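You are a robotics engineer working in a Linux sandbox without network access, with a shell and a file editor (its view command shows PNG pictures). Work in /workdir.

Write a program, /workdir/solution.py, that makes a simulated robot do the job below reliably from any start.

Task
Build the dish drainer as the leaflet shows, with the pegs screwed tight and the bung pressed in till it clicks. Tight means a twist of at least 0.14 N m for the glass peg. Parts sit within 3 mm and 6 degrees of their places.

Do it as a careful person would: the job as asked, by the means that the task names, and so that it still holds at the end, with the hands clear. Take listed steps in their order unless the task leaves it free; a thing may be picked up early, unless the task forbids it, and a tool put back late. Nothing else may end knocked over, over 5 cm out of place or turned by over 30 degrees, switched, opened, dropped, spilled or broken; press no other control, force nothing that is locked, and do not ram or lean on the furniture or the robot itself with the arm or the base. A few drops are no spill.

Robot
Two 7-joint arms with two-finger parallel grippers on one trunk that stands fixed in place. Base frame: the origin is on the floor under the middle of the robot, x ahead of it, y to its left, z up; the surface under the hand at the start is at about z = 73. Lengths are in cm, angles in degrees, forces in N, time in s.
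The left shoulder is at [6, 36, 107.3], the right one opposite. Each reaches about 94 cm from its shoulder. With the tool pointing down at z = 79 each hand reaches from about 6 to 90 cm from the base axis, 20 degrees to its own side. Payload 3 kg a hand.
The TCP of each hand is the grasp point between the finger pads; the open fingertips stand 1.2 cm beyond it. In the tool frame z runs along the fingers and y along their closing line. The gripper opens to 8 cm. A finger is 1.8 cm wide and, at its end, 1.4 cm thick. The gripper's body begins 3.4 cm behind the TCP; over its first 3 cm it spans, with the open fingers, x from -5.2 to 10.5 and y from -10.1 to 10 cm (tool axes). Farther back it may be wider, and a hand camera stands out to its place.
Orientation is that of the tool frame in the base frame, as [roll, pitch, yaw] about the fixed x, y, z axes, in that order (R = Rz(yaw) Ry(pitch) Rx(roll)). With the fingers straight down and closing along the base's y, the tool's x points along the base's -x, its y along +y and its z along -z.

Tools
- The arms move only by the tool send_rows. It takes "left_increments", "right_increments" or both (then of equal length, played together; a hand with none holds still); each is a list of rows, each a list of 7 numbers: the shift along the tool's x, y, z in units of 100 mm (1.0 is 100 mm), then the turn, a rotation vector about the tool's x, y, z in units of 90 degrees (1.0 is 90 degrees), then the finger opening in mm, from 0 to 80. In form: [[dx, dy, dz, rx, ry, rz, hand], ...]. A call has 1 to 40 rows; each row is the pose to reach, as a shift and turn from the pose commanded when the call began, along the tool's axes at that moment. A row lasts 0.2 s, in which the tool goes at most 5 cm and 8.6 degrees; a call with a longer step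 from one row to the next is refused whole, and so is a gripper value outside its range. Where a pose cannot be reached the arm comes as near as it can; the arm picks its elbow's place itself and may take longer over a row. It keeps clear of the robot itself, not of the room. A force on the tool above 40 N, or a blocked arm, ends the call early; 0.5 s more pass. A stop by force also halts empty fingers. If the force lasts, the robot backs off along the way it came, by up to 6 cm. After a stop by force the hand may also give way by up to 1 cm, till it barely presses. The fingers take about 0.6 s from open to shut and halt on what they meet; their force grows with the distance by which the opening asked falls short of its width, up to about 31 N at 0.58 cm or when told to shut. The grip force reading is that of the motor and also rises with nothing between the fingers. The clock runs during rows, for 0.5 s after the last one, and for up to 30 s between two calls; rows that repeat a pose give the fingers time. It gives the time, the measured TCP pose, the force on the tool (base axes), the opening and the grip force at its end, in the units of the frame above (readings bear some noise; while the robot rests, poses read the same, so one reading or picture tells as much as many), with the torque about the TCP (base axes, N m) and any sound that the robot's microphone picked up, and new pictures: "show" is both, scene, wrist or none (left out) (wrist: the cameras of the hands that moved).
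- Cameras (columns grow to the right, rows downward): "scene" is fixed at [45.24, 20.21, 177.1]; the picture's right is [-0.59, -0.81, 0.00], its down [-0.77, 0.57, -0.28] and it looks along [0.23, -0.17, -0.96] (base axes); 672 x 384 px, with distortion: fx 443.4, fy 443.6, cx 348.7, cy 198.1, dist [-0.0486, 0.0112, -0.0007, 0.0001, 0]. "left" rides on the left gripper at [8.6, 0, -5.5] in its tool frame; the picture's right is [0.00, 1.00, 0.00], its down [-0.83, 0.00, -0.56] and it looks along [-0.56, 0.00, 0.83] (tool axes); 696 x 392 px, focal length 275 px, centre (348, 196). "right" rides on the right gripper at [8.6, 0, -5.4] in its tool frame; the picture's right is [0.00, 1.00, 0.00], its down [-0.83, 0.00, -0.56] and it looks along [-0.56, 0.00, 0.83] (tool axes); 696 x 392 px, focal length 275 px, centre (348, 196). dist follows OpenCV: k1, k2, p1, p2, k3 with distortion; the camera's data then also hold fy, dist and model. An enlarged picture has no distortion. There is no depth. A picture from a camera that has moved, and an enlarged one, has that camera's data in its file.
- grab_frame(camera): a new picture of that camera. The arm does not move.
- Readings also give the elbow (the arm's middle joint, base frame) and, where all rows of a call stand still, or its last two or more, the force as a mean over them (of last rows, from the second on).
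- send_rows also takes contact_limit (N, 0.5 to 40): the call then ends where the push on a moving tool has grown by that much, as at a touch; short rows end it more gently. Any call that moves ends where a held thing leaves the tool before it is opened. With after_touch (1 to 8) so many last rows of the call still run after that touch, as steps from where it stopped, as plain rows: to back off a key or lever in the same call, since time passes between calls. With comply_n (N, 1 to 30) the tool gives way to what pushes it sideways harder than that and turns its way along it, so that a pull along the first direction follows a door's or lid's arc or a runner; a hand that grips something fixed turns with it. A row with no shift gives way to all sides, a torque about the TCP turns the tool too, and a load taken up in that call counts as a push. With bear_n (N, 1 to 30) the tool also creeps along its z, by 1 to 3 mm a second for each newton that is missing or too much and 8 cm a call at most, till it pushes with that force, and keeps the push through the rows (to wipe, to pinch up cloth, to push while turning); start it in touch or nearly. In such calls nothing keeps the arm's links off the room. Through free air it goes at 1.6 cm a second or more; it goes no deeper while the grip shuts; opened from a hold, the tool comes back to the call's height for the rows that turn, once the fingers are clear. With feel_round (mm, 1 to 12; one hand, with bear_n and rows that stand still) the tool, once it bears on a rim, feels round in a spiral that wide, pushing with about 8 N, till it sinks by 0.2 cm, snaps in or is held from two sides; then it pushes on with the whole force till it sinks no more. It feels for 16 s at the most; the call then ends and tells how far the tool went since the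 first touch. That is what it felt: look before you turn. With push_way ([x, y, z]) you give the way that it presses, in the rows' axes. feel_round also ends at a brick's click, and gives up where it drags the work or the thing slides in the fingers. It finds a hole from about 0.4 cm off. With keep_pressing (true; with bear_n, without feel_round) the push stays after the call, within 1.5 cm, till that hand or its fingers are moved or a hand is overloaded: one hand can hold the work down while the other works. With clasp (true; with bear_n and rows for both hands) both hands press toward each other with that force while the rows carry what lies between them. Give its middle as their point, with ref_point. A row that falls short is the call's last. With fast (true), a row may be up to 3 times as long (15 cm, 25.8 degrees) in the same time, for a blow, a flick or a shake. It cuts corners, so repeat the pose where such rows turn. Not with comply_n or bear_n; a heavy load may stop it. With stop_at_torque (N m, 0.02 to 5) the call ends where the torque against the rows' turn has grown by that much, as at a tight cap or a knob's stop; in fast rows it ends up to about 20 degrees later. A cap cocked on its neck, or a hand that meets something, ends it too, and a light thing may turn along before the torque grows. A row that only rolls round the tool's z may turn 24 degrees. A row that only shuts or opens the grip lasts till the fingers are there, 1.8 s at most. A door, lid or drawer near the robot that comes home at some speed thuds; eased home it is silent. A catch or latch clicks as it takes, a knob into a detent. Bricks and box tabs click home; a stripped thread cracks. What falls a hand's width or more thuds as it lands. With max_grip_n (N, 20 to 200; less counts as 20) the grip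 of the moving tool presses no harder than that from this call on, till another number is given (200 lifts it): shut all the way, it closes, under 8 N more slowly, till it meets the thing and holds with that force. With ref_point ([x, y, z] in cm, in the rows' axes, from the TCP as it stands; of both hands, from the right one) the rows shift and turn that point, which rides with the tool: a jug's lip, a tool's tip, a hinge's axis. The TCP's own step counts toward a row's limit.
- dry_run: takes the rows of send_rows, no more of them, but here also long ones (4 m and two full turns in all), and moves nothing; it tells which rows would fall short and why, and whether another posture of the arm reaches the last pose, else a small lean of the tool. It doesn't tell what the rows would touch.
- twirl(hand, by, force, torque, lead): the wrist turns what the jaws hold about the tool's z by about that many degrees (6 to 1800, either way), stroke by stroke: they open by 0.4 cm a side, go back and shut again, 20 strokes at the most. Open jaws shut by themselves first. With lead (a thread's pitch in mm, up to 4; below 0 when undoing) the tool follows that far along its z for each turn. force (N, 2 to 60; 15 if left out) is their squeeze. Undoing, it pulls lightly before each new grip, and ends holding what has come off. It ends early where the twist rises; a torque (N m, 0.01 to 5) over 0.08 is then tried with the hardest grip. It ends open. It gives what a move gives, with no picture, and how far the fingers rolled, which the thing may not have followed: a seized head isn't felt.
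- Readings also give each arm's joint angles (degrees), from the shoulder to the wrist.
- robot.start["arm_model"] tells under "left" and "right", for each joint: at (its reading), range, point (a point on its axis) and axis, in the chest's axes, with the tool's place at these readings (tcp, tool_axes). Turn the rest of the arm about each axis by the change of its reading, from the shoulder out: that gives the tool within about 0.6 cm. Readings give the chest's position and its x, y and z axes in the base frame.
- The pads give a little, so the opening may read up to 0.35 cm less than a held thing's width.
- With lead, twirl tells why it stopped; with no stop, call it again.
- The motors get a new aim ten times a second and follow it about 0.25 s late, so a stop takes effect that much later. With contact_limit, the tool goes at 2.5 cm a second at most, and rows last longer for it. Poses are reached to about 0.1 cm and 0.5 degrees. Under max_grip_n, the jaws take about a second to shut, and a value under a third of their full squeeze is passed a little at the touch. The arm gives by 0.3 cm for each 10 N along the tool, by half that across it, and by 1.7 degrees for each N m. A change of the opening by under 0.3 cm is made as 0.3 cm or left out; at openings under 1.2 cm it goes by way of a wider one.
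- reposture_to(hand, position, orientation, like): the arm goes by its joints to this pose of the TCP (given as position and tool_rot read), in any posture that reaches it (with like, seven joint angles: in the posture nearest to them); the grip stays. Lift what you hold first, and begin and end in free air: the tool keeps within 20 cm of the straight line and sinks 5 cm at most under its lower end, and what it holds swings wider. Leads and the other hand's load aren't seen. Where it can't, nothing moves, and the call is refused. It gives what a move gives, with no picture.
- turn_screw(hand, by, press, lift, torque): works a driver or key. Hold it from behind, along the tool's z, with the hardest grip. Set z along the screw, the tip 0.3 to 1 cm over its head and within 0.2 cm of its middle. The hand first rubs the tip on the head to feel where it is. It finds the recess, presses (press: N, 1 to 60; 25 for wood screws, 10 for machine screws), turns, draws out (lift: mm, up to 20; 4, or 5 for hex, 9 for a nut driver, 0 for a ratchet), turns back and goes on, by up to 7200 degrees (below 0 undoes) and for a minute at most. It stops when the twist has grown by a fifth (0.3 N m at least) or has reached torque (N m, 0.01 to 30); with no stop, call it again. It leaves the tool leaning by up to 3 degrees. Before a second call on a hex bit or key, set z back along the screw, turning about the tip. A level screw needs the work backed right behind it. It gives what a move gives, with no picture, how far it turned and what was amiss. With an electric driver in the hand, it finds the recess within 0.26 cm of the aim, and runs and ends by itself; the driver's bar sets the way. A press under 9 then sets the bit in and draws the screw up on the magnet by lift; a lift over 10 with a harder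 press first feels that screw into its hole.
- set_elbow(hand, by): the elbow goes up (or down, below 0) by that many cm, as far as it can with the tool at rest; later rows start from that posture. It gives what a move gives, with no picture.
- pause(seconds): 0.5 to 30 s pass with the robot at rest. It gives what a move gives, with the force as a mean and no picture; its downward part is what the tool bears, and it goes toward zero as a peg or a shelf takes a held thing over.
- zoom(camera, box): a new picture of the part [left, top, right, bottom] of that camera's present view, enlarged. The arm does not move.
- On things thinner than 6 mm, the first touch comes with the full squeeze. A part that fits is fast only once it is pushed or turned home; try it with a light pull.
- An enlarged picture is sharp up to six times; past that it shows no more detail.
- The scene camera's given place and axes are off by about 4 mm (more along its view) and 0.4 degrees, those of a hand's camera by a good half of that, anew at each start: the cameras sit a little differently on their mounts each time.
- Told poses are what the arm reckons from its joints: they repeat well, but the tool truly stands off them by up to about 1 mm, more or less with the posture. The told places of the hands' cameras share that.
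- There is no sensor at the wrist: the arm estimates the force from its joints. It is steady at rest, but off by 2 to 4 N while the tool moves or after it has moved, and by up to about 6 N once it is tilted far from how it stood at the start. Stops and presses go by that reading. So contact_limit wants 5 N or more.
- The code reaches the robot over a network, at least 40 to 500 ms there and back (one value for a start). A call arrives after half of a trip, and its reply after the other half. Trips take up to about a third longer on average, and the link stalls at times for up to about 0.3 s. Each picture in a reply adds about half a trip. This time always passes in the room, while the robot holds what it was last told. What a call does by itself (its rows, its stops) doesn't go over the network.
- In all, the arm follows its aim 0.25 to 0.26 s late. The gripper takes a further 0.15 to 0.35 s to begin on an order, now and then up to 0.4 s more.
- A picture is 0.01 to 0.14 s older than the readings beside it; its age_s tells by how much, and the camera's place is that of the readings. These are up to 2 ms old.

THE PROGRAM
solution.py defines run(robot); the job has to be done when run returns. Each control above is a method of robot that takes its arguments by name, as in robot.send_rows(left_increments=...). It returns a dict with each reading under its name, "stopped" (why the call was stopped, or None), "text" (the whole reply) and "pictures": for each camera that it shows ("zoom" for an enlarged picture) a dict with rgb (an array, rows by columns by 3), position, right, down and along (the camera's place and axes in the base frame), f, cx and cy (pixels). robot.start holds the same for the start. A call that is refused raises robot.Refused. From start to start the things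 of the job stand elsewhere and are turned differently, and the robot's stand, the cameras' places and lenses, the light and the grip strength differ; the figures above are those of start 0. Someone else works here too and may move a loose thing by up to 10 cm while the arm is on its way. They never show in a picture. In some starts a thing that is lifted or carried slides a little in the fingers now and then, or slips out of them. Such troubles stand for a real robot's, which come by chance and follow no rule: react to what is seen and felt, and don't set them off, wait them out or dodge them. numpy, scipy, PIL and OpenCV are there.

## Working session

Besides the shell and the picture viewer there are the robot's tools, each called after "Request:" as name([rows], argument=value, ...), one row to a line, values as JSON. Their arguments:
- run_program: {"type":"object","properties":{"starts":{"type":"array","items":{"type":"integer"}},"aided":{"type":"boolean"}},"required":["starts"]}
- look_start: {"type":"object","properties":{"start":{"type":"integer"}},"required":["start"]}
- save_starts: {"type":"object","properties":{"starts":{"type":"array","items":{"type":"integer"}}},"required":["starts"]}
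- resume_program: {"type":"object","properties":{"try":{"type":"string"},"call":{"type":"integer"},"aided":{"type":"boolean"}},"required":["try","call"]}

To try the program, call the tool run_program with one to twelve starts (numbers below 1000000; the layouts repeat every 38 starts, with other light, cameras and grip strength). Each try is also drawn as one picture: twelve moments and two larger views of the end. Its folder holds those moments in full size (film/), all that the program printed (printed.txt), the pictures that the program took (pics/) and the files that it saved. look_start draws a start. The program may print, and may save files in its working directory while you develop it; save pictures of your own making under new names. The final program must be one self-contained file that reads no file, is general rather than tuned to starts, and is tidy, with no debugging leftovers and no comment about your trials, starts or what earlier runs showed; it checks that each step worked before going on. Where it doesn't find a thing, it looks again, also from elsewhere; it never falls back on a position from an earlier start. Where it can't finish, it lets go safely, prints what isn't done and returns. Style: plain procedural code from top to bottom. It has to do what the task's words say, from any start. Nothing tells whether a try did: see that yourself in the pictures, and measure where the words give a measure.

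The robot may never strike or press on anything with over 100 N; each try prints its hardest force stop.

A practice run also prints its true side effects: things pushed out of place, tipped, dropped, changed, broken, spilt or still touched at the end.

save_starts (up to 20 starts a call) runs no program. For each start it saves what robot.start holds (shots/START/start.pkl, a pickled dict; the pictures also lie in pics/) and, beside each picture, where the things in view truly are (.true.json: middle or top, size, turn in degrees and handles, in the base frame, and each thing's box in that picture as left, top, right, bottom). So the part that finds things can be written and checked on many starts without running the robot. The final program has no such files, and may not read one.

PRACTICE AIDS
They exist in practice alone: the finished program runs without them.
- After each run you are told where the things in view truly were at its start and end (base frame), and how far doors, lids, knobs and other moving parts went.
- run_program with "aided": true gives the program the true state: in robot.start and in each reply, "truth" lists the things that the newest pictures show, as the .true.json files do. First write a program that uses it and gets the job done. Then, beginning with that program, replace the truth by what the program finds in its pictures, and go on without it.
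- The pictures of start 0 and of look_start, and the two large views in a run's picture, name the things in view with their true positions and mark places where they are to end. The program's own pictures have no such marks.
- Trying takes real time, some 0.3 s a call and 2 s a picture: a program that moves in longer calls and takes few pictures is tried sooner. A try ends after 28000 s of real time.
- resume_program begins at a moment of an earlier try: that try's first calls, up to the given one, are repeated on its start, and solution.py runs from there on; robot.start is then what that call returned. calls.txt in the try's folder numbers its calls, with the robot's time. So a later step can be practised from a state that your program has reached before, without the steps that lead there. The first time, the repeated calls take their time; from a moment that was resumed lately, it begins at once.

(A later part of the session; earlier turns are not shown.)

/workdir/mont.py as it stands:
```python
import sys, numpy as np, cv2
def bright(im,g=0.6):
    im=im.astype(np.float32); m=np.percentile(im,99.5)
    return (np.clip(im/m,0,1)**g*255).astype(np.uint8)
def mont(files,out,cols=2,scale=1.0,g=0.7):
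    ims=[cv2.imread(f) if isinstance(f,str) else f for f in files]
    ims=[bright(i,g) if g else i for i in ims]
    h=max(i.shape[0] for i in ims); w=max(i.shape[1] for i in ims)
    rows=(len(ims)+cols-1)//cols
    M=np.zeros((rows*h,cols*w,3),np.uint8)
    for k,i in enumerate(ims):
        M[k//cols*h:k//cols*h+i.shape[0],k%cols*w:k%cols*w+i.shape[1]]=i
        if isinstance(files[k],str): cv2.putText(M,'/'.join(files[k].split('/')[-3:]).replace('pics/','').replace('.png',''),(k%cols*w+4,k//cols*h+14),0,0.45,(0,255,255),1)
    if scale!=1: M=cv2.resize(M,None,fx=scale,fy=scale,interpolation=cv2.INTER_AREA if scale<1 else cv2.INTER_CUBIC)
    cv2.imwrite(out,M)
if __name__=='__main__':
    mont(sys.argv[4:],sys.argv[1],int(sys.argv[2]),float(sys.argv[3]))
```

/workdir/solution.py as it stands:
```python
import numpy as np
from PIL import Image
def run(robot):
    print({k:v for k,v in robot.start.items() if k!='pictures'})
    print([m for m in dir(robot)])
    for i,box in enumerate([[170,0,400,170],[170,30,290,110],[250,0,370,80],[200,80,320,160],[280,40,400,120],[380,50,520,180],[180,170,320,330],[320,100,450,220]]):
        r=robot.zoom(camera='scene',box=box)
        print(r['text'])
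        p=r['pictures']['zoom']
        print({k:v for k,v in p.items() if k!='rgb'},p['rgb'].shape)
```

View /workdir/v/a.png

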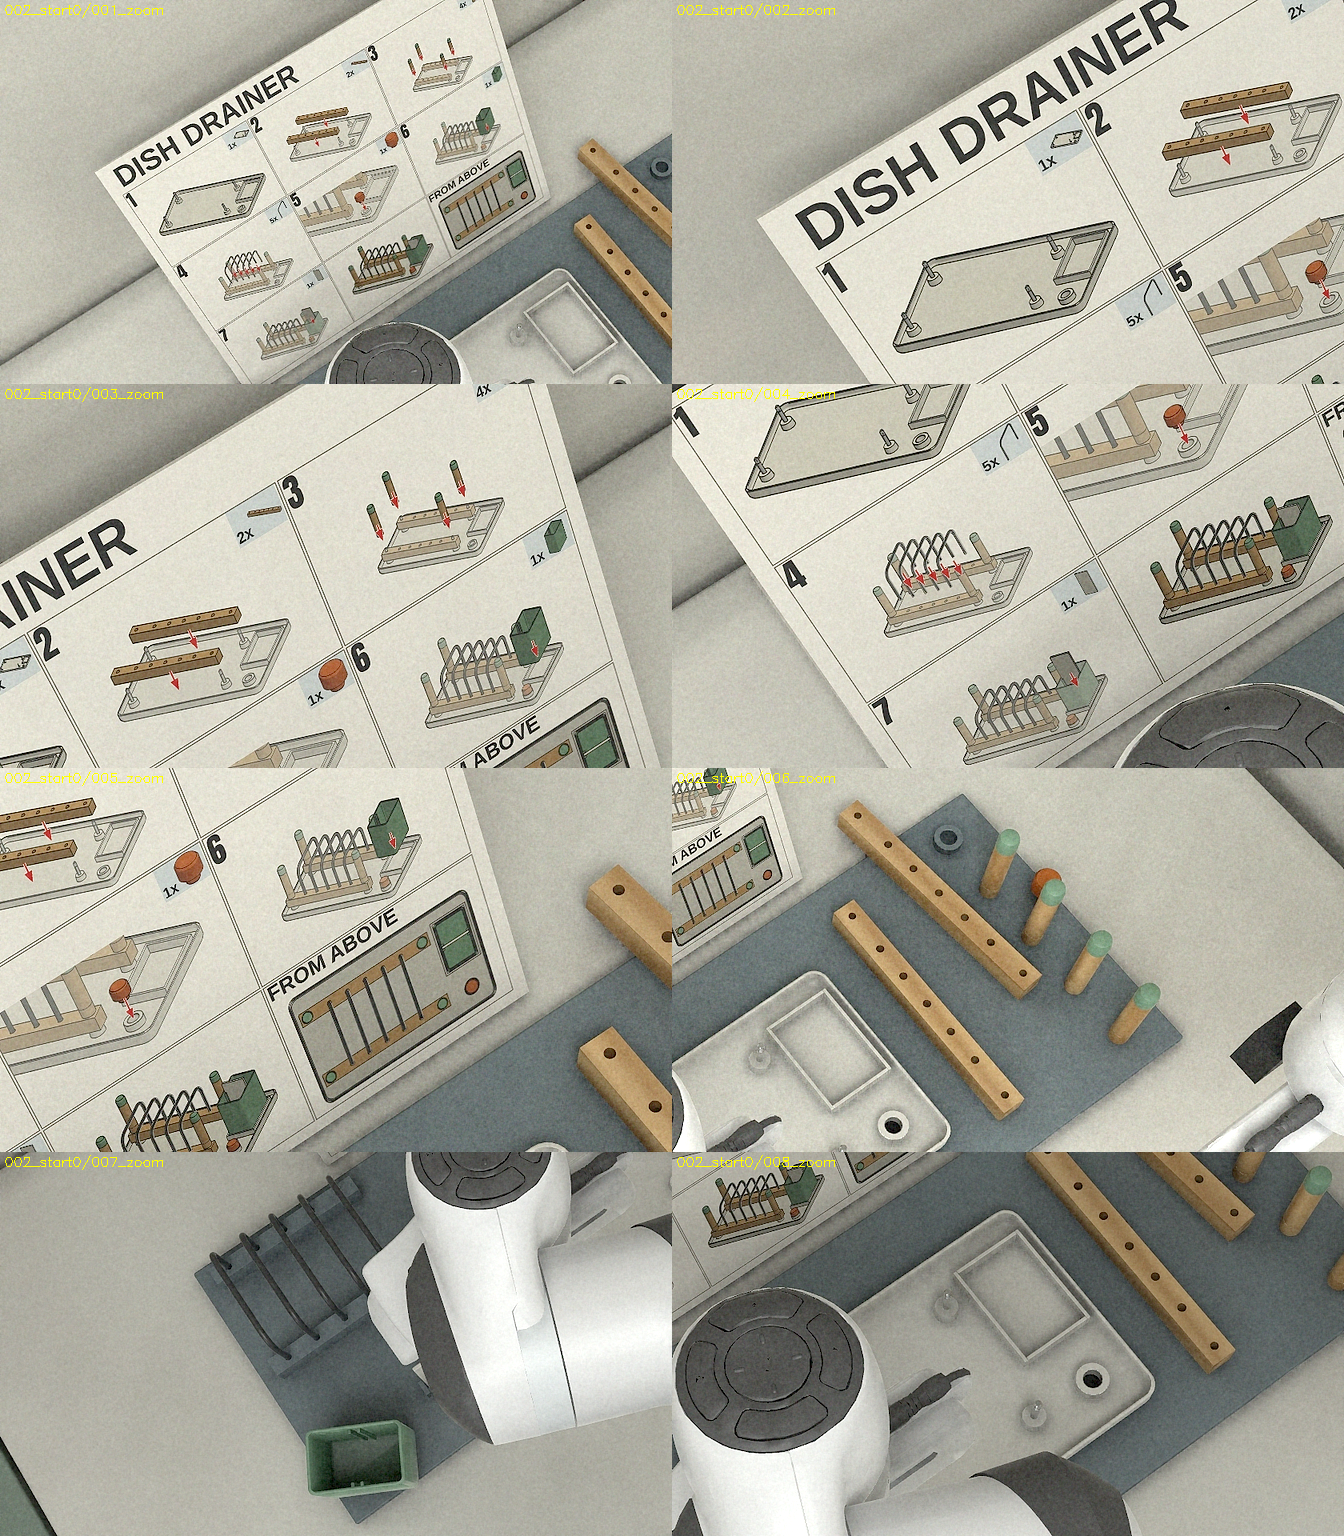

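```bash
cd /workdir; cat > t1.py <<'EOF'
import json,pickle,glob,sys
for s in range(20):
    T={}
    for c in ['scene','left','right']:
        for t in json.load(open(f'shots/{s}/pics/000_{c}.true.json'))['things']:
            T[(t['name'],tuple(t['centre']))]=t
    st=pickle.load(open(f'shots/{s}/start.pkl','rb'))
    print('==',s,st['left_position'],st['right_position'],st['chest position'],st['pictures']['scene']['position'],st['pictures']['scene']['along'],st['pictures']['scene']['f'])
    names=[]
    for (n,c),t in T.items():
        if n not in names: names.append(n)
    for n in names:
        L=[t for (m,c),t in T.items() if m==n]
        print('  ',n,L[0]['size'],' '.join(f"{t['centre']}@{t['yaw']}"+(f"/{t['tilt']}" if t['tilt'] else '') for t in L))
EOF
python3 t1.py; python3 mont.py v/a.png 3 1 shots/{0,1,2,3,4,5,6,7,8,9,10,11}/pics/000_scene.png
```

```text
== 0 [62.47, 13.46, 100.35] [46.08, -23.71, 101.44] [0.01, -0.01, 107.3] [ 45.24  20.21 177.1 ] [ 0.2285 -0.1672 -0.9591] 443.4
   beech rail [23.0, 2.2, 2.0] [72.5, -22.7, 75.0]@0.0 [80.1, -30.2, 75.0]@5.0
   plate hoop [0.6, 11.8, 8.8] [79.5, 32.9, 78.8]@-90.0 [79.5, 29.7, 78.8]@-90.0 [79.5, 26.5, 78.8]@-90.0 [79.5, 23.3, 78.8]@-90.0 [79.5, 20.1, 78.8]@-90.0
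   cutlery holder [5.6, 8.4, 9.0] [61.3, 32.1, 78.5]@-29.0
   cutlery divider [4.9, 0.4, 10.4] [64.2, 21.3, 79.2]@-90.0/2
   glass peg [1.9, 1.9, 8.6] [61.0, -35.0, 78.3]@90.0 [66.8, -35.0, 78.3]@90.0 [72.6, -35.0, 78.3]@90.0 [78.4, -35.0, 78.3]@90.0
   drain bung [2.4, 2.4, 2.2] [75.4, -38.7, 75.1]@101.0
   drainer base [32.0, 19.0, 4.5] [71.5, -1.5, 76.2]@-90.0
   grey parts board [76.0, 30.0, 3.6] [72.5, -1.5, 74.8]@-90.0
== 1 [65.12, 14.88, 107.84] [62.19, -31.51, 108.08] [0.01, -0.0, 107.3] [ 45.14  67.23 157.24] [ 0.2243 -0.5956 -0.7713] 480.6
   beech rail [23.0, 2.2, 2.0] [72.5, -22.7, 75.0]@0.0 [77.2, -28.3, 75.0]@-2.0
   plate hoop [0.6, 11.8, 8.8] [79.5, 32.9, 78.8]@-90.0 [79.5, 29.7, 78.8]@-90.0 [79.5, 26.5, 78.8]@-90.0 [79.5, 23.3, 78.8]@-90.0 [79.5, 20.1, 78.8]@-90.0
   cutlery holder [5.6, 8.4, 9.0] [64.0, 34.8, 78.5]@124.0
   cutlery divider [4.9, 0.4, 10.4] [64.2, 21.3, 79.2]@-90.0/2
   glass peg [1.9, 1.9, 8.6] [61.0, -35.0, 78.3]@90.0 [66.8, -35.0, 78.3]@90.0 [72.6, -35.0, 78.3]@90.0 [78.4, -35.0, 78.3]@90.0
   drain bung [2.4, 2.4, 2.2] [88.5, -37.4, 74.2]@30.0/8
   drainer base [32.0, 19.0, 4.5] [71.5, -1.5, 76.2]@-90.0
   grey parts board [76.0, 30.0, 3.6] [72.5, -1.5, 74.8]@-90.0
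== 2 [37.57, 63.68, 106.19] [47.22, -22.31, 98.34] [0.01, 0.0, 107.29] [ 36.55 -12.43 186.05] [ 0.3618  0.17   -0.9166] 505.7
   beech rail [23.0, 2.2, 2.0] [77.5, -17.7, 75.0]@0.0 [77.5, -23.5, 75.0]@0.0
   plate hoop [0.6, 11.8, 8.8] [84.5, 37.9, 78.8]@-90.0 [84.5, 34.7, 78.8]@-90.0 [84.5, 31.5, 78.8]@-90.0 [84.5, 28.3, 78.8]@-90.0 [84.5, 25.1, 78.8]@-90.0
   cutlery holder [5.6, 8.4, 9.0] [70.2, 38.6, 78.5]@152.0
   cutlery divider [4.9, 0.4, 10.4] [69.2, 26.3, 79.2]@-90.0/2
   glass peg [1.9, 1.9, 8.6] [66.0, -30.0, 78.3]@90.0 [71.8, -30.0, 78.3]@90.0 [77.6, -30.0, 78.3]@90.0 [83.4, -30.0, 78.3]@90.0
   drain bung [2.4, 2.4, 2.2] [92.0, -30.6, 75.1]@-76.0
   bottle pump [5.2, 3.2, 11.2] [65.0, 77.0, 79.6]@0.0/1
== 3 [60.31, 32.88, 105.38] [52.77, -18.46, 102.05] [0.0, 0.0, 107.32] [ 38.28   4.7  179.72] [ 0.2607  0.0726 -0.9627] 505.7
   beech rail [23.0, 2.2, 2.0] [67.5, -12.7, 75.0]@0.0 [67.5, -18.5, 75.0]@0.0
   plate hoop [0.6, 11.8, 8.8] [74.5, 42.9, 78.8]@-90.0 [74.5, 39.7, 78.8]@-90.0 [74.5, 36.5, 78.8]@-90.0 [74.5, 33.3, 78.8]@-90.0 [74.5, 30.1, 78.8]@-90.0
   cutlery holder [5.6, 8.4, 9.0] [61.9, 41.6, 78.5]@1.0
   cutlery divider [4.9, 0.4, 10.4] [59.2, 31.3, 79.2]@-90.0/2
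   glass peg [1.9, 1.9, 8.6] [56.0, -25.0, 78.3]@90.0 [61.8, -25.0, 78.3]@90.0 [67.6, -25.0, 78.3]@90.0 [73.4, -25.0, 78.3]@90.0
   drain bung [2.4, 2.4, 2.2] [77.4, -23.6, 75.1]@1.0/3
   grey parts board [76.0, 30.0, 3.6] [67.5, 8.5, 74.8]@-90.0
   drainer base [32.0, 19.0, 4.5] [66.5, 8.5, 76.2]@-90.0
== 4 [56.59, 26.76, 102.58] [48.64, -20.5, 98.33] [-0.01, -0.01, 107.29] [ 38.95 -16.22 183.06] [ 0.1992  0.1406 -0.9698] 335.5
   beech rail [23.0, 2.2, 2.0] [67.5, -17.7, 75.0]@0.0 [80.8, -25.2, 75.0]@178.0
   plate hoop [0.6, 11.8, 8.8] [74.5, 37.9, 78.8]@-90.0 [74.5, 34.7, 78.8]@-90.0 [74.5, 31.5, 78.8]@-90.0 [74.5, 28.3, 78.8]@-90.0 [74.5, 25.1, 78.8]@-90.0
   cutlery holder [5.6, 8.4, 9.0] [50.2, 42.0, 78.1]@-43.0/16
   cutlery divider [4.9, 0.4, 10.4] [59.2, 26.3, 79.2]@-90.0/2
   glass peg [1.9, 1.9, 8.6] [56.0, -30.0, 78.3]@90.0 [61.8, -30.0, 78.3]@90.0 [67.6, -30.0, 78.3]@90.0 [73.4, -30.0, 78.3]@90.0
   drain bung [2.4, 2.4, 2.2] [83.7, -35.8, 74.1]@-137.0
   grey parts board [76.0, 30.0, 3.6] [67.5, 3.5, 74.8]@-90.0
   drainer base [32.0, 19.0, 4.5] [66.5, 3.5, 76.2]@-90.0
== 5 [41.37, 58.65, 99.1] [49.77, -35.73, 107.83] [-0.0, 0.0, 107.29] [ 32.28  17.53 192.33] [ 0.2087 -0.2201 -0.9529] 499.4
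   beech rail [23.0, 2.2, 2.0] [67.5, -27.7, 75.0]@0.0 [67.5, -33.5, 75.0]@0.0
   plate hoop [0.6, 11.8, 8.8] [74.5, 27.9, 78.8]@-90.0 [74.5, 24.7, 78.8]@-90.0 [74.5, 21.5, 78.8]@-90.0 [74.5, 18.3, 78.8]@-90.0 [74.5, 15.1, 78.8]@-90.0
   cutlery holder [5.6, 8.4, 9.0] [62.4, 32.8, 78.3]@155.0/11
   cutlery divider [4.9, 0.4, 10.4] [59.2, 16.3, 79.2]@-90.0/2
   glass peg [1.9, 1.9, 8.6] [56.0, -40.0, 78.3]@90.0 [61.8, -40.0, 78.3]@90.0 [67.6, -40.0, 78.3]@90.0 [73.4, -40.0, 78.3]@90.0
   drain bung [2.4, 2.4, 2.2] [83.4, -39.9, 74.2]@109.0/9
   bottle pump [5.2, 3.2, 11.2] [55.1, 67.0, 79.6]@0.0/1
   palm brush [4.9, 4.9, 6.8] [63.0, 67.5, 77.4]@90.0
== 6 [50.38, 23.48, 102.6] [51.16, -26.89, 105.02] [0.01, -0.0, 107.31] [ 41.59  21.44 178.98] [ 0.1409 -0.1844 -0.9727] 421.1
   beech rail [23.0, 2.2, 2.0] [67.5, -17.7, 75.0]@0.0 [67.5, -23.5, 75.0]@0.0
   plate hoop [0.6, 11.8, 8.8] [74.5, 37.9, 78.8]@-90.0 [74.5, 34.7, 78.8]@-90.0 [74.5, 31.5, 78.8]@-90.0 [74.5, 28.3, 78.8]@-90.0 [74.5, 25.1, 78.8]@-90.0
   cutlery holder [5.6, 8.4, 9.0] [55.1, 36.3, 78.5]@63.0
   cutlery divider [4.9, 0.4, 10.4] [59.2, 26.3, 79.2]@-90.0/2
   glass peg [1.9, 1.9, 8.6] [56.0, -30.0, 78.3]@90.0 [61.8, -30.0, 78.3]@90.0 [67.6, -30.0, 78.3]@90.0 [73.4, -30.0, 78.3]@90.0
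   drain bung [2.4, 2.4, 2.2] [84.4, -22.6, 74.2]@-94.0/90
   drainer base [32.0, 19.0, 4.5] [66.5, 3.5, 76.2]@-90.0
   grey parts board [76.0, 30.0, 3.6] [67.5, 3.5, 74.8]@-90.0
== 7 [56.44, 20.0, 107.65] [53.71, -20.48, 100.42] [-0.01, 0.01, 107.3] [ 41.58  20.52 179.18] [ 0.147  -0.1818 -0.9723] 435.5
   beech rail [23.0, 2.2, 2.0] [60.6, -16.8, 75.0]@-179.0 [67.5, -23.5, 75.0]@0.0
   plate hoop [0.6, 11.8, 8.8] [74.5, 37.9, 78.8]@-90.0 [74.5, 34.7, 78.8]@-90.0 [74.5, 31.5, 78.8]@-90.0 [74.5, 28.3, 78.8]@-90.0 [74.5, 25.1, 78.8]@-90.0
   cutlery holder [5.6, 8.4, 9.0] [56.7, 38.0, 78.5]@89.0
   cutlery divider [4.9, 0.4, 10.4] [59.2, 26.3, 79.2]@-90.0/2
   glass peg [1.9, 1.9, 8.6] [56.0, -30.0, 78.3]@90.0 [61.8, -30.0, 78.3]@90.0 [67.6, -30.0, 78.3]@90.0 [73.4, -30.0, 78.3]@90.0
   drain bung [2.4, 2.4, 2.2] [82.1, -25.0, 75.1]@26.0
   drainer base [32.0, 19.0, 4.5] [66.5, 3.5, 76.2]@-90.0
   grey parts board [76.0, 30.0, 3.6] [67.5, 3.5, 74.8]@-90.0
== 8 [62.12, 11.02, 102.84] [47.81, -35.56, 107.2] [0.01, 0.0, 107.3] [  8.32  92.03 158.95] [ 0.4108 -0.6893 -0.5967] 505.7
   beech rail [23.0, 2.2, 2.0] [67.5, -27.7, 75.0]@0.0 [57.6, -47.1, 74.1]@-3.0/90
   plate hoop [0.6, 11.8, 8.8] [74.5, 27.9, 78.8]@-90.0 [74.5, 24.7, 78.8]@-90.0 [74.5, 21.5, 78.8]@-90.0 [74.5, 18.3, 78.8]@-90.0 [74.5, 15.1, 78.8]@-90.0
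   cutlery holder [5.6, 8.4, 9.0] [53.0, 26.7, 78.5]@-156.0
   cutlery divider [4.9, 0.4, 10.4] [59.2, 16.3, 79.2]@-90.0/2
   glass peg [1.9, 1.9, 8.6] [56.0, -40.0, 78.3]@90.0 [61.8, -40.0, 78.3]@90.0 [67.6, -40.0, 78.3]@90.0 [73.4, -40.0, 78.3]@90.0
   drain bung [2.4, 2.4, 2.2] [84.1, -46.6, 74.2]@-144.0/90
   grey parts board [76.0, 30.0, 3.6] [67.5, -6.5, 74.8]@-90.0
   drainer base [32.0, 19.0, 4.5] [66.5, -6.5, 76.2]@-90.0
== 9 [63.43, 26.59, 107.26] [50.27, -17.55, 101.06] [0.01, 0.01, 107.31] [ 51.45  22.11 179.48] [ 0.2072 -0.1025 -0.9729] 469.3
   beech rail [23.0, 2.2, 2.0] [77.5, -12.7, 75.0]@0.0 [77.5, -18.5, 75.0]@0.0
   plate hoop [0.6, 11.8, 8.8] [84.5, 42.9, 78.8]@-90.0 [84.5, 39.7, 78.8]@-90.0 [84.5, 36.5, 78.8]@-90.0 [84.5, 33.3, 78.8]@-90.0 [84.5, 30.1, 78.8]@-90.0
   cutlery holder [5.6, 8.4, 9.0] [65.0, 45.5, 78.5]@10.0
   cutlery divider [4.9, 0.4, 10.4] [69.2, 31.3, 79.2]@-90.0/2
   glass peg [1.9, 1.9, 8.6] [66.0, -25.0, 78.3]@90.0 [71.8, -25.0, 78.3]@90.0 [77.6, -25.0, 78.3]@90.0 [83.4, -25.0, 78.3]@90.0
   drain bung [2.4, 2.4, 2.2] [64.5, -29.1, 75.1]@-125.0
   drainer base [32.0, 19.0, 4.5] [76.5, 8.5, 76.2]@-90.0
   grey parts board [76.0, 30.0, 3.6] [77.5, 8.5, 74.8]@-90.0
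== 10 [39.6, 61.14, 100.28] [47.34, -31.48, 103.19] [-0.0, 0.0, 107.29] [ 32.77  13.63 189.83] [ 0.285  -0.1411 -0.9481] 505.7
   beech rail [23.0, 2.2, 2.0] [70.9, -23.2, 75.0]@-177.0 [73.6, -29.2, 75.0]@-173.0
   plate hoop [0.6, 11.8, 8.8] [74.5, 32.9, 78.8]@-90.0 [74.5, 29.7, 78.8]@-90.0 [74.5, 26.5, 78.8]@-90.0 [74.5, 23.3, 78.8]@-90.0 [74.5, 20.1, 78.8]@-90.0
   cutlery holder [5.6, 8.4, 9.0] [55.4, 31.6, 78.5]@-172.0
   cutlery divider [4.9, 0.4, 10.4] [59.2, 21.3, 79.2]@-90.0/2
   glass peg [1.9, 1.9, 8.6] [56.0, -35.0, 78.3]@90.0 [61.8, -35.0, 78.3]@90.0 [67.6, -35.0, 78.3]@90.0 [73.4, -35.0, 78.3]@90.0
   drain bung [2.4, 2.4, 2.2] [79.3, -35.0, 75.2]@90.0
   bottle pump [5.2, 3.2, 11.2] [55.1, 72.0, 79.6]@0.0/1
   palm brush [4.9, 4.9, 6.8] [63.0, 72.5, 77.4]@90.0
== 11 [61.18, 19.71, 101.59] [51.09, -23.13, 98.34] [-0.01, 0.01, 107.31] [ 33.69 -45.44 160.8 ] [ 0.3485  0.4829 -0.8033] 341.7
   beech rail [23.0, 2.2, 2.0] [72.5, -17.7, 75.0]@0.0 [72.5, -23.5, 75.0]@0.0
   plate hoop [0.6, 11.8, 8.8] [79.5, 37.9, 78.8]@-90.0 [79.5, 34.7, 78.8]@-90.0 [79.5, 31.5, 78.8]@-90.0 [79.5, 28.3, 78.8]@-90.0 [79.5, 25.1, 78.8]@-90.0
   cutlery holder [5.6, 8.4, 9.0] [55.5, 37.7, 78.1]@-178.0/16
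   cutlery divider [4.9, 0.4, 10.4] [64.2, 26.3, 79.2]@-90.0/2
   glass peg [1.9, 1.9, 8.6] [61.0, -30.0, 78.3]@90.0 [66.8, -30.0, 78.3]@90.0 [72.6, -30.0, 78.3]@90.0 [78.4, -30.0, 78.3]@90.0
   drain bung [2.4, 2.4, 2.2] [55.0, -32.4, 74.2]@-89.0/90
   drainer base [32.0, 19.0, 4.5] [71.5, 3.5, 76.2]@-90.0
   grey parts board [76.0, 30.0, 3.6] [72.5, 3.5, 74.8]@-90.0
== 12 [62.05, 26.62, 103.64] [56.05, -19.25, 99.46] [0.0, -0.0, 107.29] [ 51.09   5.71 182.25] [ 0.2338  0.0087 -0.9723] 505.7
   beech rail [23.0, 2.2, 2.0] [77.5, -12.7, 75.0]@0.0 [87.7, -18.6, 75.0]@2.0
   plate hoop [0.6, 11.8, 8.8] [84.5, 42.9, 78.8]@-90.0 [84.5, 39.7, 78.8]@-90.0 [84.5, 36.5, 78.8]@-90.0 [84.5, 33.3, 78.8]@-90.0 [84.5, 30.1, 78.8]@-90.0
   cutlery holder [5.6, 8.4, 9.0] [71.3, 42.2, 78.5]@-108.0
   cutlery divider [4.9, 0.4, 10.4] [69.2, 31.3, 79.2]@-90.0/2
   glass peg [1.9, 1.9, 8.6] [66.0, -25.0, 78.3]@90.0 [71.8, -25.0, 78.3]@90.0 [77.6, -25.0, 78.3]@90.0 [83.4, -25.0, 78.3]@90.0
   drain bung [2.4, 2.4, 2.2] [90.8, -29.1, 75.1]@-104.0
   drainer base [32.0, 19.0, 4.5] [76.5, 8.5, 76.2]@-90.0
   grey parts board [76.0, 30.0, 3.6] [77.5, 8.5, 74.8]@-90.0
== 13 [59.14, 25.15, 105.0] [46.04, -23.64, 105.54] [0.0, 0.01, 107.3] [ 39.12  -6.2  184.28] [ 0.2802  0.0646 -0.9578] 505.7
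   beech rail [23.0, 2.2, 2.0] [62.1, -18.3, 75.0]@-175.0 [67.5, -23.5, 75.0]@0.0
   plate hoop [0.6, 11.8, 8.8] [74.5, 37.9, 78.8]@-90.0 [74.5, 34.7, 78.8]@-90.0 [74.5, 31.5, 78.8]@-90.0 [74.5, 28.3, 78.8]@-90.0 [74.5, 25.1, 78.8]@-90.0
   cutlery holder [5.6, 8.4, 9.0] [54.7, 34.6, 78.5]@75.0
   cutlery divider [4.9, 0.4, 10.4] [59.2, 26.3, 79.2]@-90.0/2
   glass peg [1.9, 1.9, 8.6] [56.0, -30.0, 78.3]@90.0 [61.8, -30.0, 78.3]@90.0 [67.6, -30.0, 78.3]@90.0 [73.4, -30.0, 78.3]@90.0
   drain bung [2.4, 2.4, 2.2] [81.6, -38.3, 74.1]@100.0/180
   grey parts board [76.0, 30.0, 3.6] [67.5, 3.5, 74.8]@-90.0
   drainer base [32.0, 19.0, 4.5] [66.5, 3.5, 76.2]@-90.0
== 14 [39.27, 61.59, 99.73] [46.99, -23.52, 98.09] [-0.01, 0.0, 107.3] [ 27.05   8.06 185.43] [ 0.4345 -0.0991 -0.8952] 505.7
   beech rail [23.0, 2.2, 2.0] [77.5, -22.7, 75.0]@0.0 [77.5, -28.5, 75.0]@0.0
   plate hoop [0.6, 11.8, 8.8] [84.5, 32.9, 78.8]@-90.0 [84.5, 29.7, 78.8]@-90.0 [84.5, 26.5, 78.8]@-90.0 [84.5, 23.3, 78.8]@-90.0 [84.5, 20.1, 78.8]@-90.0
   cutlery holder [5.6, 8.4, 9.0] [63.2, 29.6, 78.5]@-1.0
   cutlery divider [4.9, 0.4, 10.4] [69.2, 21.3, 79.2]@-90.0/2
   glass peg [1.9, 1.9, 8.6] [66.0, -35.0, 78.3]@90.0 [71.8, -35.0, 78.3]@90.0 [77.6, -35.0, 78.3]@90.0 [83.4, -35.0, 78.3]@90.0
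   drain bung [2.4, 2.4, 2.2] [91.9, -27.0, 75.1]@73.0
   bottle pump [5.2, 3.2, 11.2] [65.1, 72.0, 79.6]@0.0/1
   palm brush [4.9, 4.9, 6.8] [73.0, 72.5, 77.4]@90.0
== 15 [40.81, 59.52, 100.66] [43.52, -32.3, 102.58] [0.02, -0.01, 107.3] [ 45.61 -12.45 193.52] [ 0.2526  0.0809 -0.9642] 505.7
   beech rail [23.0, 2.2, 2.0] [77.5, -27.7, 75.0]@0.0 [77.5, -33.5, 75.0]@0.0
   plate hoop [0.6, 11.8, 8.8] [84.5, 27.9, 78.8]@-90.0 [84.5, 24.7, 78.8]@-90.0 [84.5, 21.5, 78.8]@-90.0 [84.5, 18.3, 78.8]@-90.0 [84.5, 15.1, 78.8]@-90.0
   cutlery holder [5.6, 8.4, 9.0] [61.1, 30.0, 78.3]@-159.0/13
   cutlery divider [4.9, 0.4, 10.4] [69.2, 16.3, 79.2]@-90.0/2
   glass peg [1.9, 1.9, 8.6] [66.0, -40.0, 78.3]@90.0 [71.8, -40.0, 78.3]@90.0 [77.6, -40.0, 78.3]@90.0 [83.4, -40.0, 78.3]@90.0
   drain bung [2.4, 2.4, 2.2] [78.0, -47.0, 74.2]@1.0/90
   bottle pump [5.2, 3.2, 11.2] [65.1, 67.0, 79.6]@0.0/1
   palm brush [4.9, 4.9, 6.8] [73.0, 67.5, 77.4]@90.0
== 16 [57.7, 12.16, 106.2] [56.9, -34.14, 97.65] [-0.01, 0.01, 107.3] [ 28.69  71.28 143.41] [ 0.299  -0.7294 -0.6152] 476.2
   beech rail [23.0, 2.2, 2.0] [67.5, -27.7, 75.0]@0.0 [67.5, -33.5, 75.0]@0.0
   plate hoop [0.6, 11.8, 8.8] [74.5, 27.9, 78.8]@-90.0 [74.5, 24.7, 78.8]@-90.0 [74.5, 21.5, 78.8]@-90.0 [74.5, 18.3, 78.8]@-90.0 [74.5, 15.1, 78.8]@-90.0
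   cutlery holder [5.6, 8.4, 9.0] [63.1, 33.0, 78.3]@160.0/10
   cutlery divider [4.9, 0.4, 10.4] [59.2, 16.3, 79.2]@-90.0/2
   glass peg [1.9, 1.9, 8.6] [56.0, -40.0, 78.3]@90.0 [61.8, -40.0, 78.3]@90.0 [67.6, -40.0, 78.3]@90.0 [73.4, -40.0, 78.3]@90.0
   drain bung [2.4, 2.4, 2.2] [78.3, -43.9, 75.1]@-95.0
   drainer base [32.0, 19.0, 4.5] [66.5, -6.5, 76.2]@-90.0
   grey parts board [76.0, 30.0, 3.6] [67.5, -6.5, 74.8]@-90.0
== 17 [59.93, 17.78, 104.03] [60.36, -31.93, 108.23] [0.0, 0.01, 107.31] [  9.31 103.78 121.95] [ 0.4567 -0.846  -0.2752] 505.7
   beech rail [23.0, 2.2, 2.0] [73.8, -22.9, 75.0]@0.0 [72.5, -28.5, 75.0]@0.0
   plate hoop [0.6, 11.8, 8.8] [79.5, 32.9, 78.8]@-90.0 [79.5, 29.7, 78.8]@-90.0 [79.5, 26.5, 78.8]@-90.0 [79.5, 23.3, 78.8]@-90.0 [79.5, 20.1, 78.8]@-90.0
   cutlery holder [5.6, 8.4, 9.0] [61.9, 30.2, 78.5]@-135.0
   cutlery divider [4.9, 0.4, 10.4] [64.2, 21.3, 79.2]@-90.0/2
   glass peg [1.9, 1.9, 8.6] [61.0, -35.0, 78.3]@90.0 [66.8, -35.0, 78.3]@90.0 [72.6, -35.0, 78.3]@90.0 [78.4, -35.0, 78.3]@90.0
   drain bung [2.4, 2.4, 2.2] [62.0, -43.4, 74.1]@56.0/180
   drainer base [32.0, 19.0, 4.5] [71.5, -1.5, 76.2]@-90.0
   grey parts board [76.0, 30.0, 3.6] [72.5, -1.5, 74.8]@-90.0
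== 18 [56.01, 18.29, 97.64] [48.85, -37.99, 107.51] [0.0, 0.01, 107.28] [ 40.18  10.65 179.1 ] [ 0.2203 -0.241  -0.9452] 505.7
   beech rail [23.0, 2.2, 2.0] [67.5, -27.7, 75.0]@0.0 [67.5, -33.5, 75.0]@0.0
   plate hoop [0.6, 11.8, 8.8] [74.5, 27.9, 78.8]@-90.0 [74.5, 24.7, 78.8]@-90.0 [74.5, 21.5, 78.8]@-90.0 [74.5, 18.3, 78.8]@-90.0 [74.5, 15.1, 78.8]@-90.0
   cutlery holder [5.6, 8.4, 9.0] [55.3, 26.0, 78.5]@-113.0
   cutlery divider [4.9, 0.4, 10.4] [59.2, 16.3, 79.2]@-90.0/2
   glass peg [1.9, 1.9, 8.6] [56.0, -40.0, 78.3]@90.0 [61.8, -40.0, 78.3]@90.0 [67.6, -40.0, 78.3]@90.0 [73.4, -40.0, 78.3]@90.0
   drain bung [2.4, 2.4, 2.2] [74.6, -47.0, 74.2]@0.0/90
   grey parts board [76.0, 30.0, 3.6] [67.5, -6.5, 74.8]@-90.0
   drainer base [32.0, 19.0, 4.5] [66.5, -6.5, 76.2]@-90.0
== 19 [57.94, 16.39, 102.49] [49.34, -22.96, 106.29] [0.0, -0.0, 107.3] [ 45.34  17.   184.43] [ 0.279  -0.1223 -0.9525] 505.7
   beech rail [23.0, 2.2, 2.0] [77.5, -17.7, 75.0]@0.0 [77.5, -23.5, 75.0]@0.0
   plate hoop [0.6, 11.8, 8.8] [84.5, 37.9, 78.8]@-90.0 [84.5, 34.7, 78.8]@-90.0 [84.5, 31.5, 78.8]@-90.0 [84.5, 28.3, 78.8]@-90.0 [84.5, 25.1, 78.8]@-90.0
   cutlery holder [5.6, 8.4, 9.0] [68.0, 40.0, 78.5]@-85.0
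   cutlery divider [4.9, 0.4, 10.4] [69.2, 26.3, 79.2]@-90.0/2
   glass peg [1.9, 1.9, 8.6] [66.0, -30.0, 78.3]@90.0 [71.8, -30.0, 78.3]@90.0 [77.6, -30.0, 78.3]@90.0 [83.4, -30.0, 78.3]@90.0
   drain bung [2.4, 2.4, 2.2] [93.2, -37.0, 74.2]@17.0/90
   drainer base [32.0, 19.0, 4.5] [76.5, 3.5, 76.2]@-90.0
   grey parts board [76.0, 30.0, 3.6] [77.5, 3.5, 74.8]@-90.0
```

View /workdir/v/a.png

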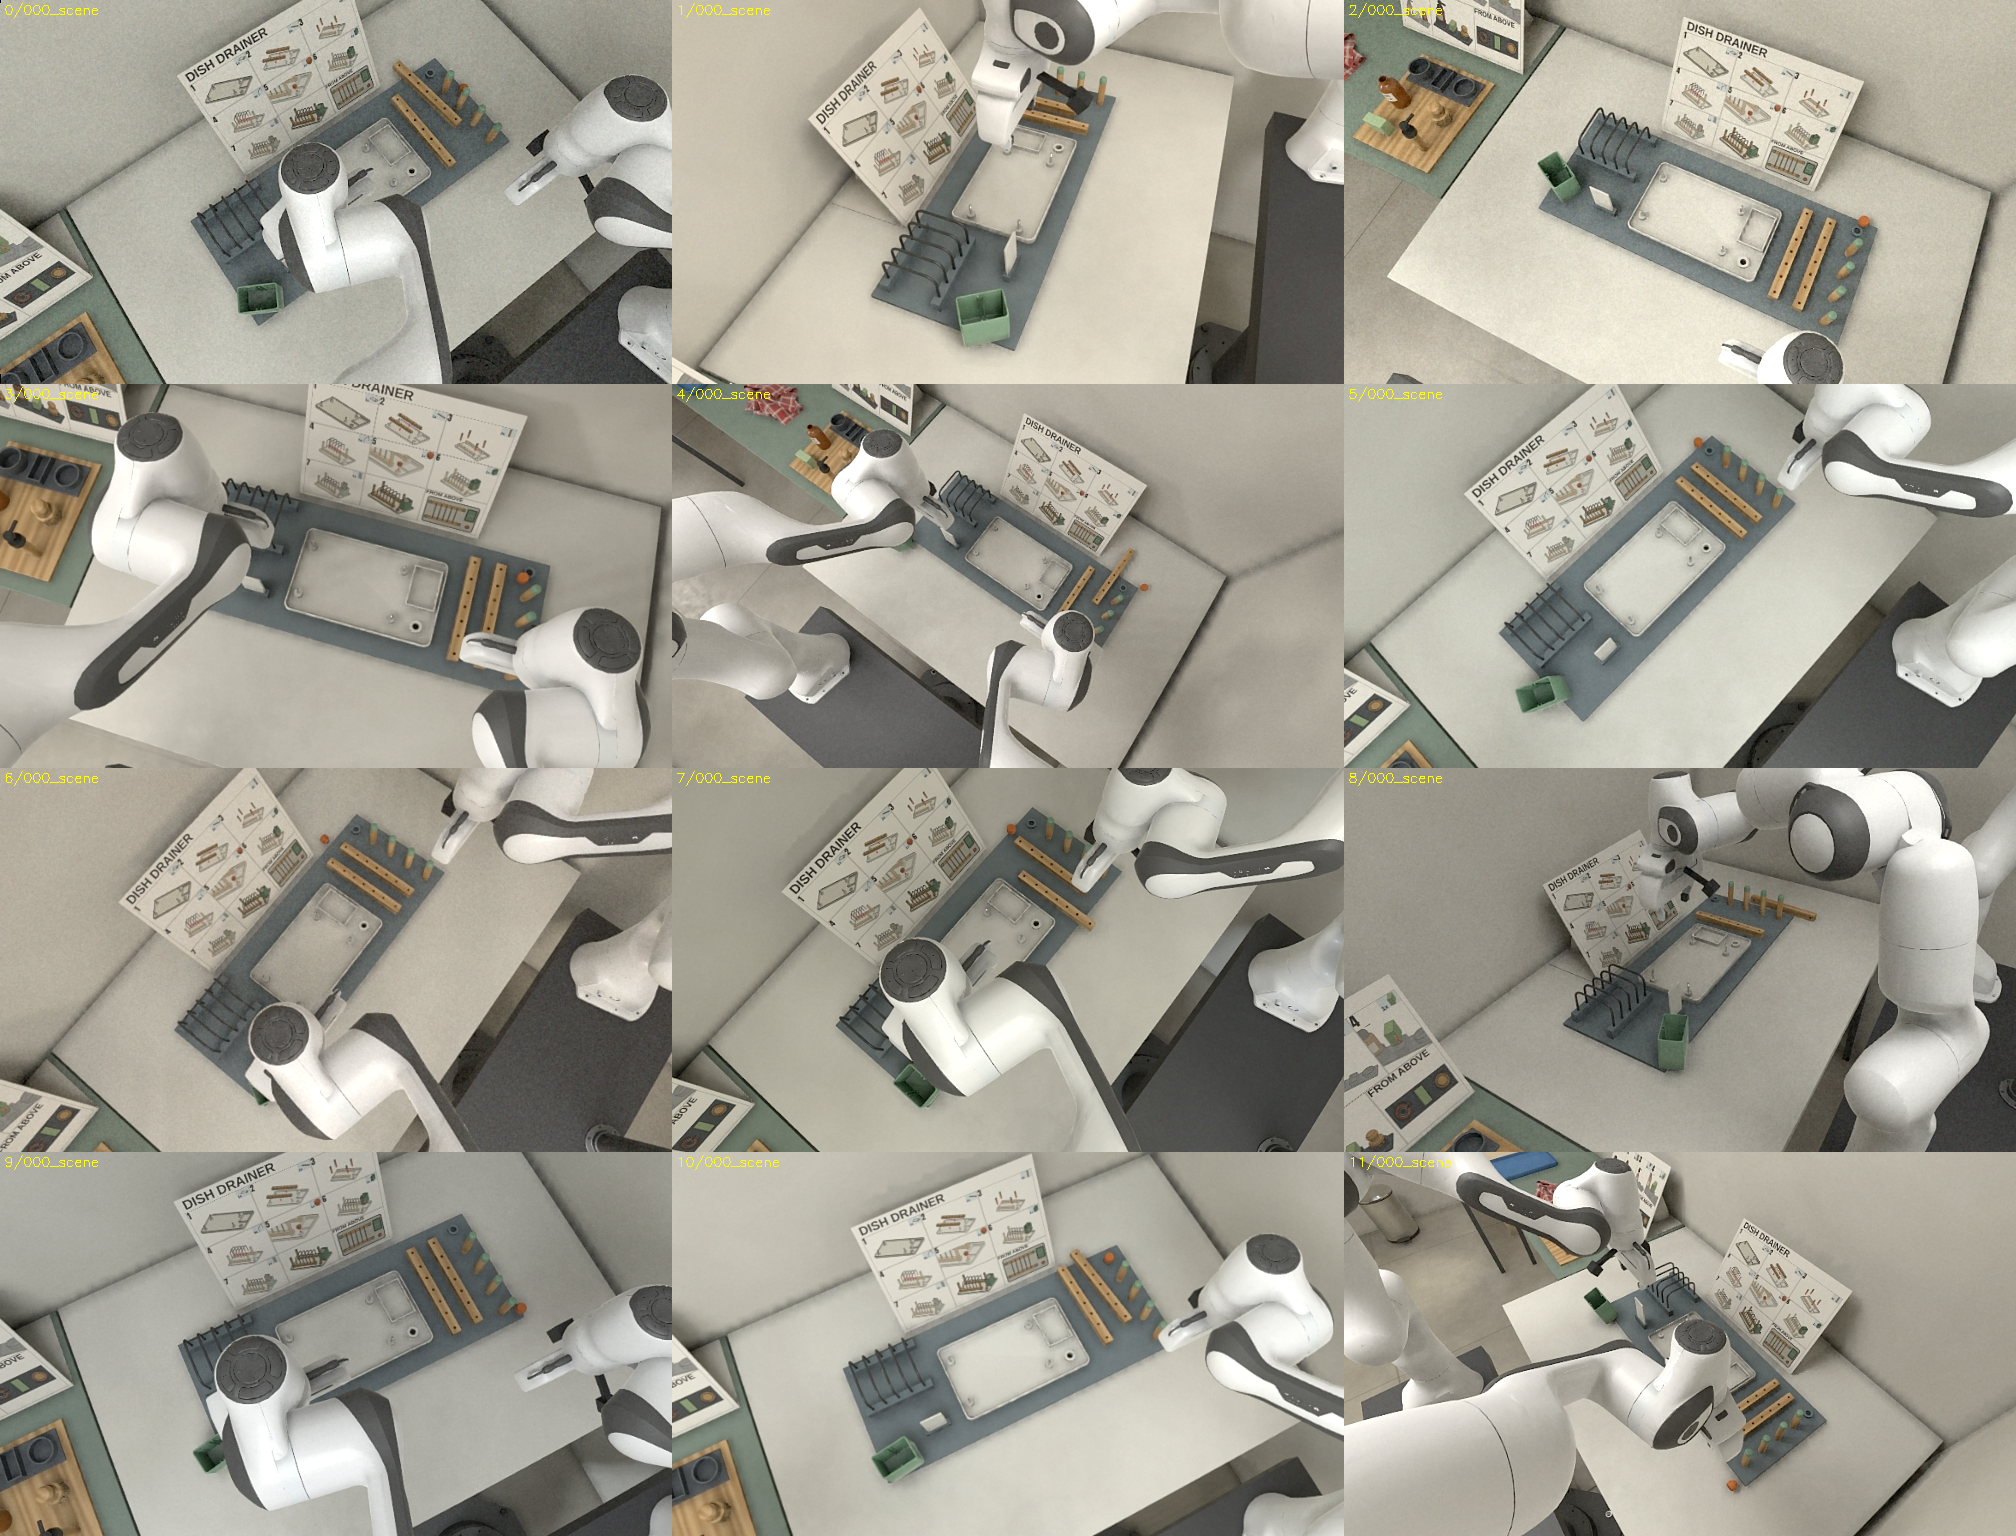

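```bash
cd /workdir
cat > lib0.py <<'EOF'
import numpy as np
from scipy.spatial.transform import Rotation as Rot
DOWN=np.diag([-1.,1,-1])
def rz(a): return Rot.from_euler('z',a,degrees=True).as_matrix()
def ry(a): return Rot.from_euler('y',a,degrees=True).as_matrix()
def rx(a): return Rot.from_euler('x',a,degrees=True).as_matrix()
def att(yaw=0,lean=0): return rz(yaw)@ry(-lean)@DOWN
S={}
def init(robot):
    S['robot']=robot; S['r']=robot.start; S['g']={'left':80,'right':80}
def pose(h):
    r=S['r']; return np.array(r[h+'_position']),Rot.from_euler('xyz',r[h+'_tool_rot'],degrees=True).as_matrix()
def move(h,p=None,R=None,g=None,step=4.0,turn=8.0,hold=0,**kw):
    p0,R0=pose(h)
    p=p0 if p is None else np.array(p,float); R=R0 if R is None else R
    if g is not None: S['g'][h]=g
    d=R0.T@(p-p0); w=Rot.from_matrix(R0.T@R).as_rotvec(degrees=True)
    n=int(max(1,np.ceil(np.linalg.norm(d)/step),np.ceil(np.linalg.norm(w)/turn)))
    rows=[list(d*k/n/10)+list(w*k/n/90)+[S['g'][h]] for k in range(1,n+1)]
    rows+=[rows[-1]]*hold
    r=S['robot'].send_rows(**{h+'_increments':rows},**kw); S['r']=r
    p1,R1=pose(h)
    print(h,'t',r['time_s'],'p',p1,'err',np.round(p1-p,2),np.round(Rot.from_matrix(R1@R.T).as_rotvec(degrees=True),2),'F',r[h+'_contact_force'],'T',r[h+'_torque'],'w',r[h+'_width'],'q',r[h+'_joint angles'],r['stopped'] or '', extra(r))
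    return r
def extra(r):
    return ' | '.join(l for l in r['text'].split('\n') if not l.startswith(('left_','right_','chest','time_s')))
def proj(pic,P):
    d=np.array(P)-pic['position']; z=d@pic['along']
    return pic['cx']+pic['f']*(d@pic['right'])/z, pic['cy']+pic['f']*(d@pic['down'])/z
def campic(h):
    p,R=pose(h)
    return dict(position=p+R@[8.6,0,-5.45],right=R@[0,1,0],down=R@[-.8265,0,-.563],along=R@[-.563,0,.8265],f=275.4,cx=348,cy=196)
def zoomat(h,P,k):
    u,v=proj(campic(h),P); w=348/k; hh=196/k
    u=np.clip(u,w,696-w); v=np.clip(v,hh,392-hh)
    r=S['robot'].zoom(camera=h,box=[int(u-w),int(v-hh),int(u+w),int(v+hh)])
    return r['pictures']['zoom']
def lookpose(P,R,dist):
    return np.array(P)-R@(np.array([8.6,0,-5.45])+dist*np.array([-.563,0,.8265]))
def truth(name,r=None):
    return [t for t in (r or S['robot'].start)['truth'] if name in t['name']]
EOF
cat > e1.py <<'EOF'
def run(robot):
    init(robot)
    B=np.array([71.5,-1.5,74])
    move('left',[50,40,100],att())
    robot.zoom(camera='scene',box=[290,110,450,270])
    h='right'
    for P,R,d,k in [(B,att(0,-34),30,1.5),(B+[0,-10,1],att(0,-34),22,2),(B+[-5.6,-9,2],att(0,35),22,4),(B+[-5.6,-9,2],att(60,30),22,3),(B+[1,-24,1],att(0,-34),28,1.6),(B+[0,-34,3],att(70,20),24,2.5),(B+[4,-37.2,1],att(90,35),22,5)]:
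        move(h,lookpose(P,R,d),R)
        zoomat(h,P,k)
    move('right',[50,-30,100],att())
    h='left'
    for P,R,d,k in [(B+[0,10,1],att(0,-34),22,2),(B+[8,26,4],att(0,-20),28,2),(B+[8,26,4],att(-70,20),28,2),(B+[-7.3,22.8,4],att(0,30),24,2),(B+[-10.2,33.6,6],att(-29,-34),22,2.5),(B+[-10.2,33.6,6],att(-29,10),24,2.5)]:
        move(h,lookpose(P,R,d),R)
        zoomat(h,P,k)
EOF
cat lib0.py e1.py > solution.py
```

```text
(no output)
```

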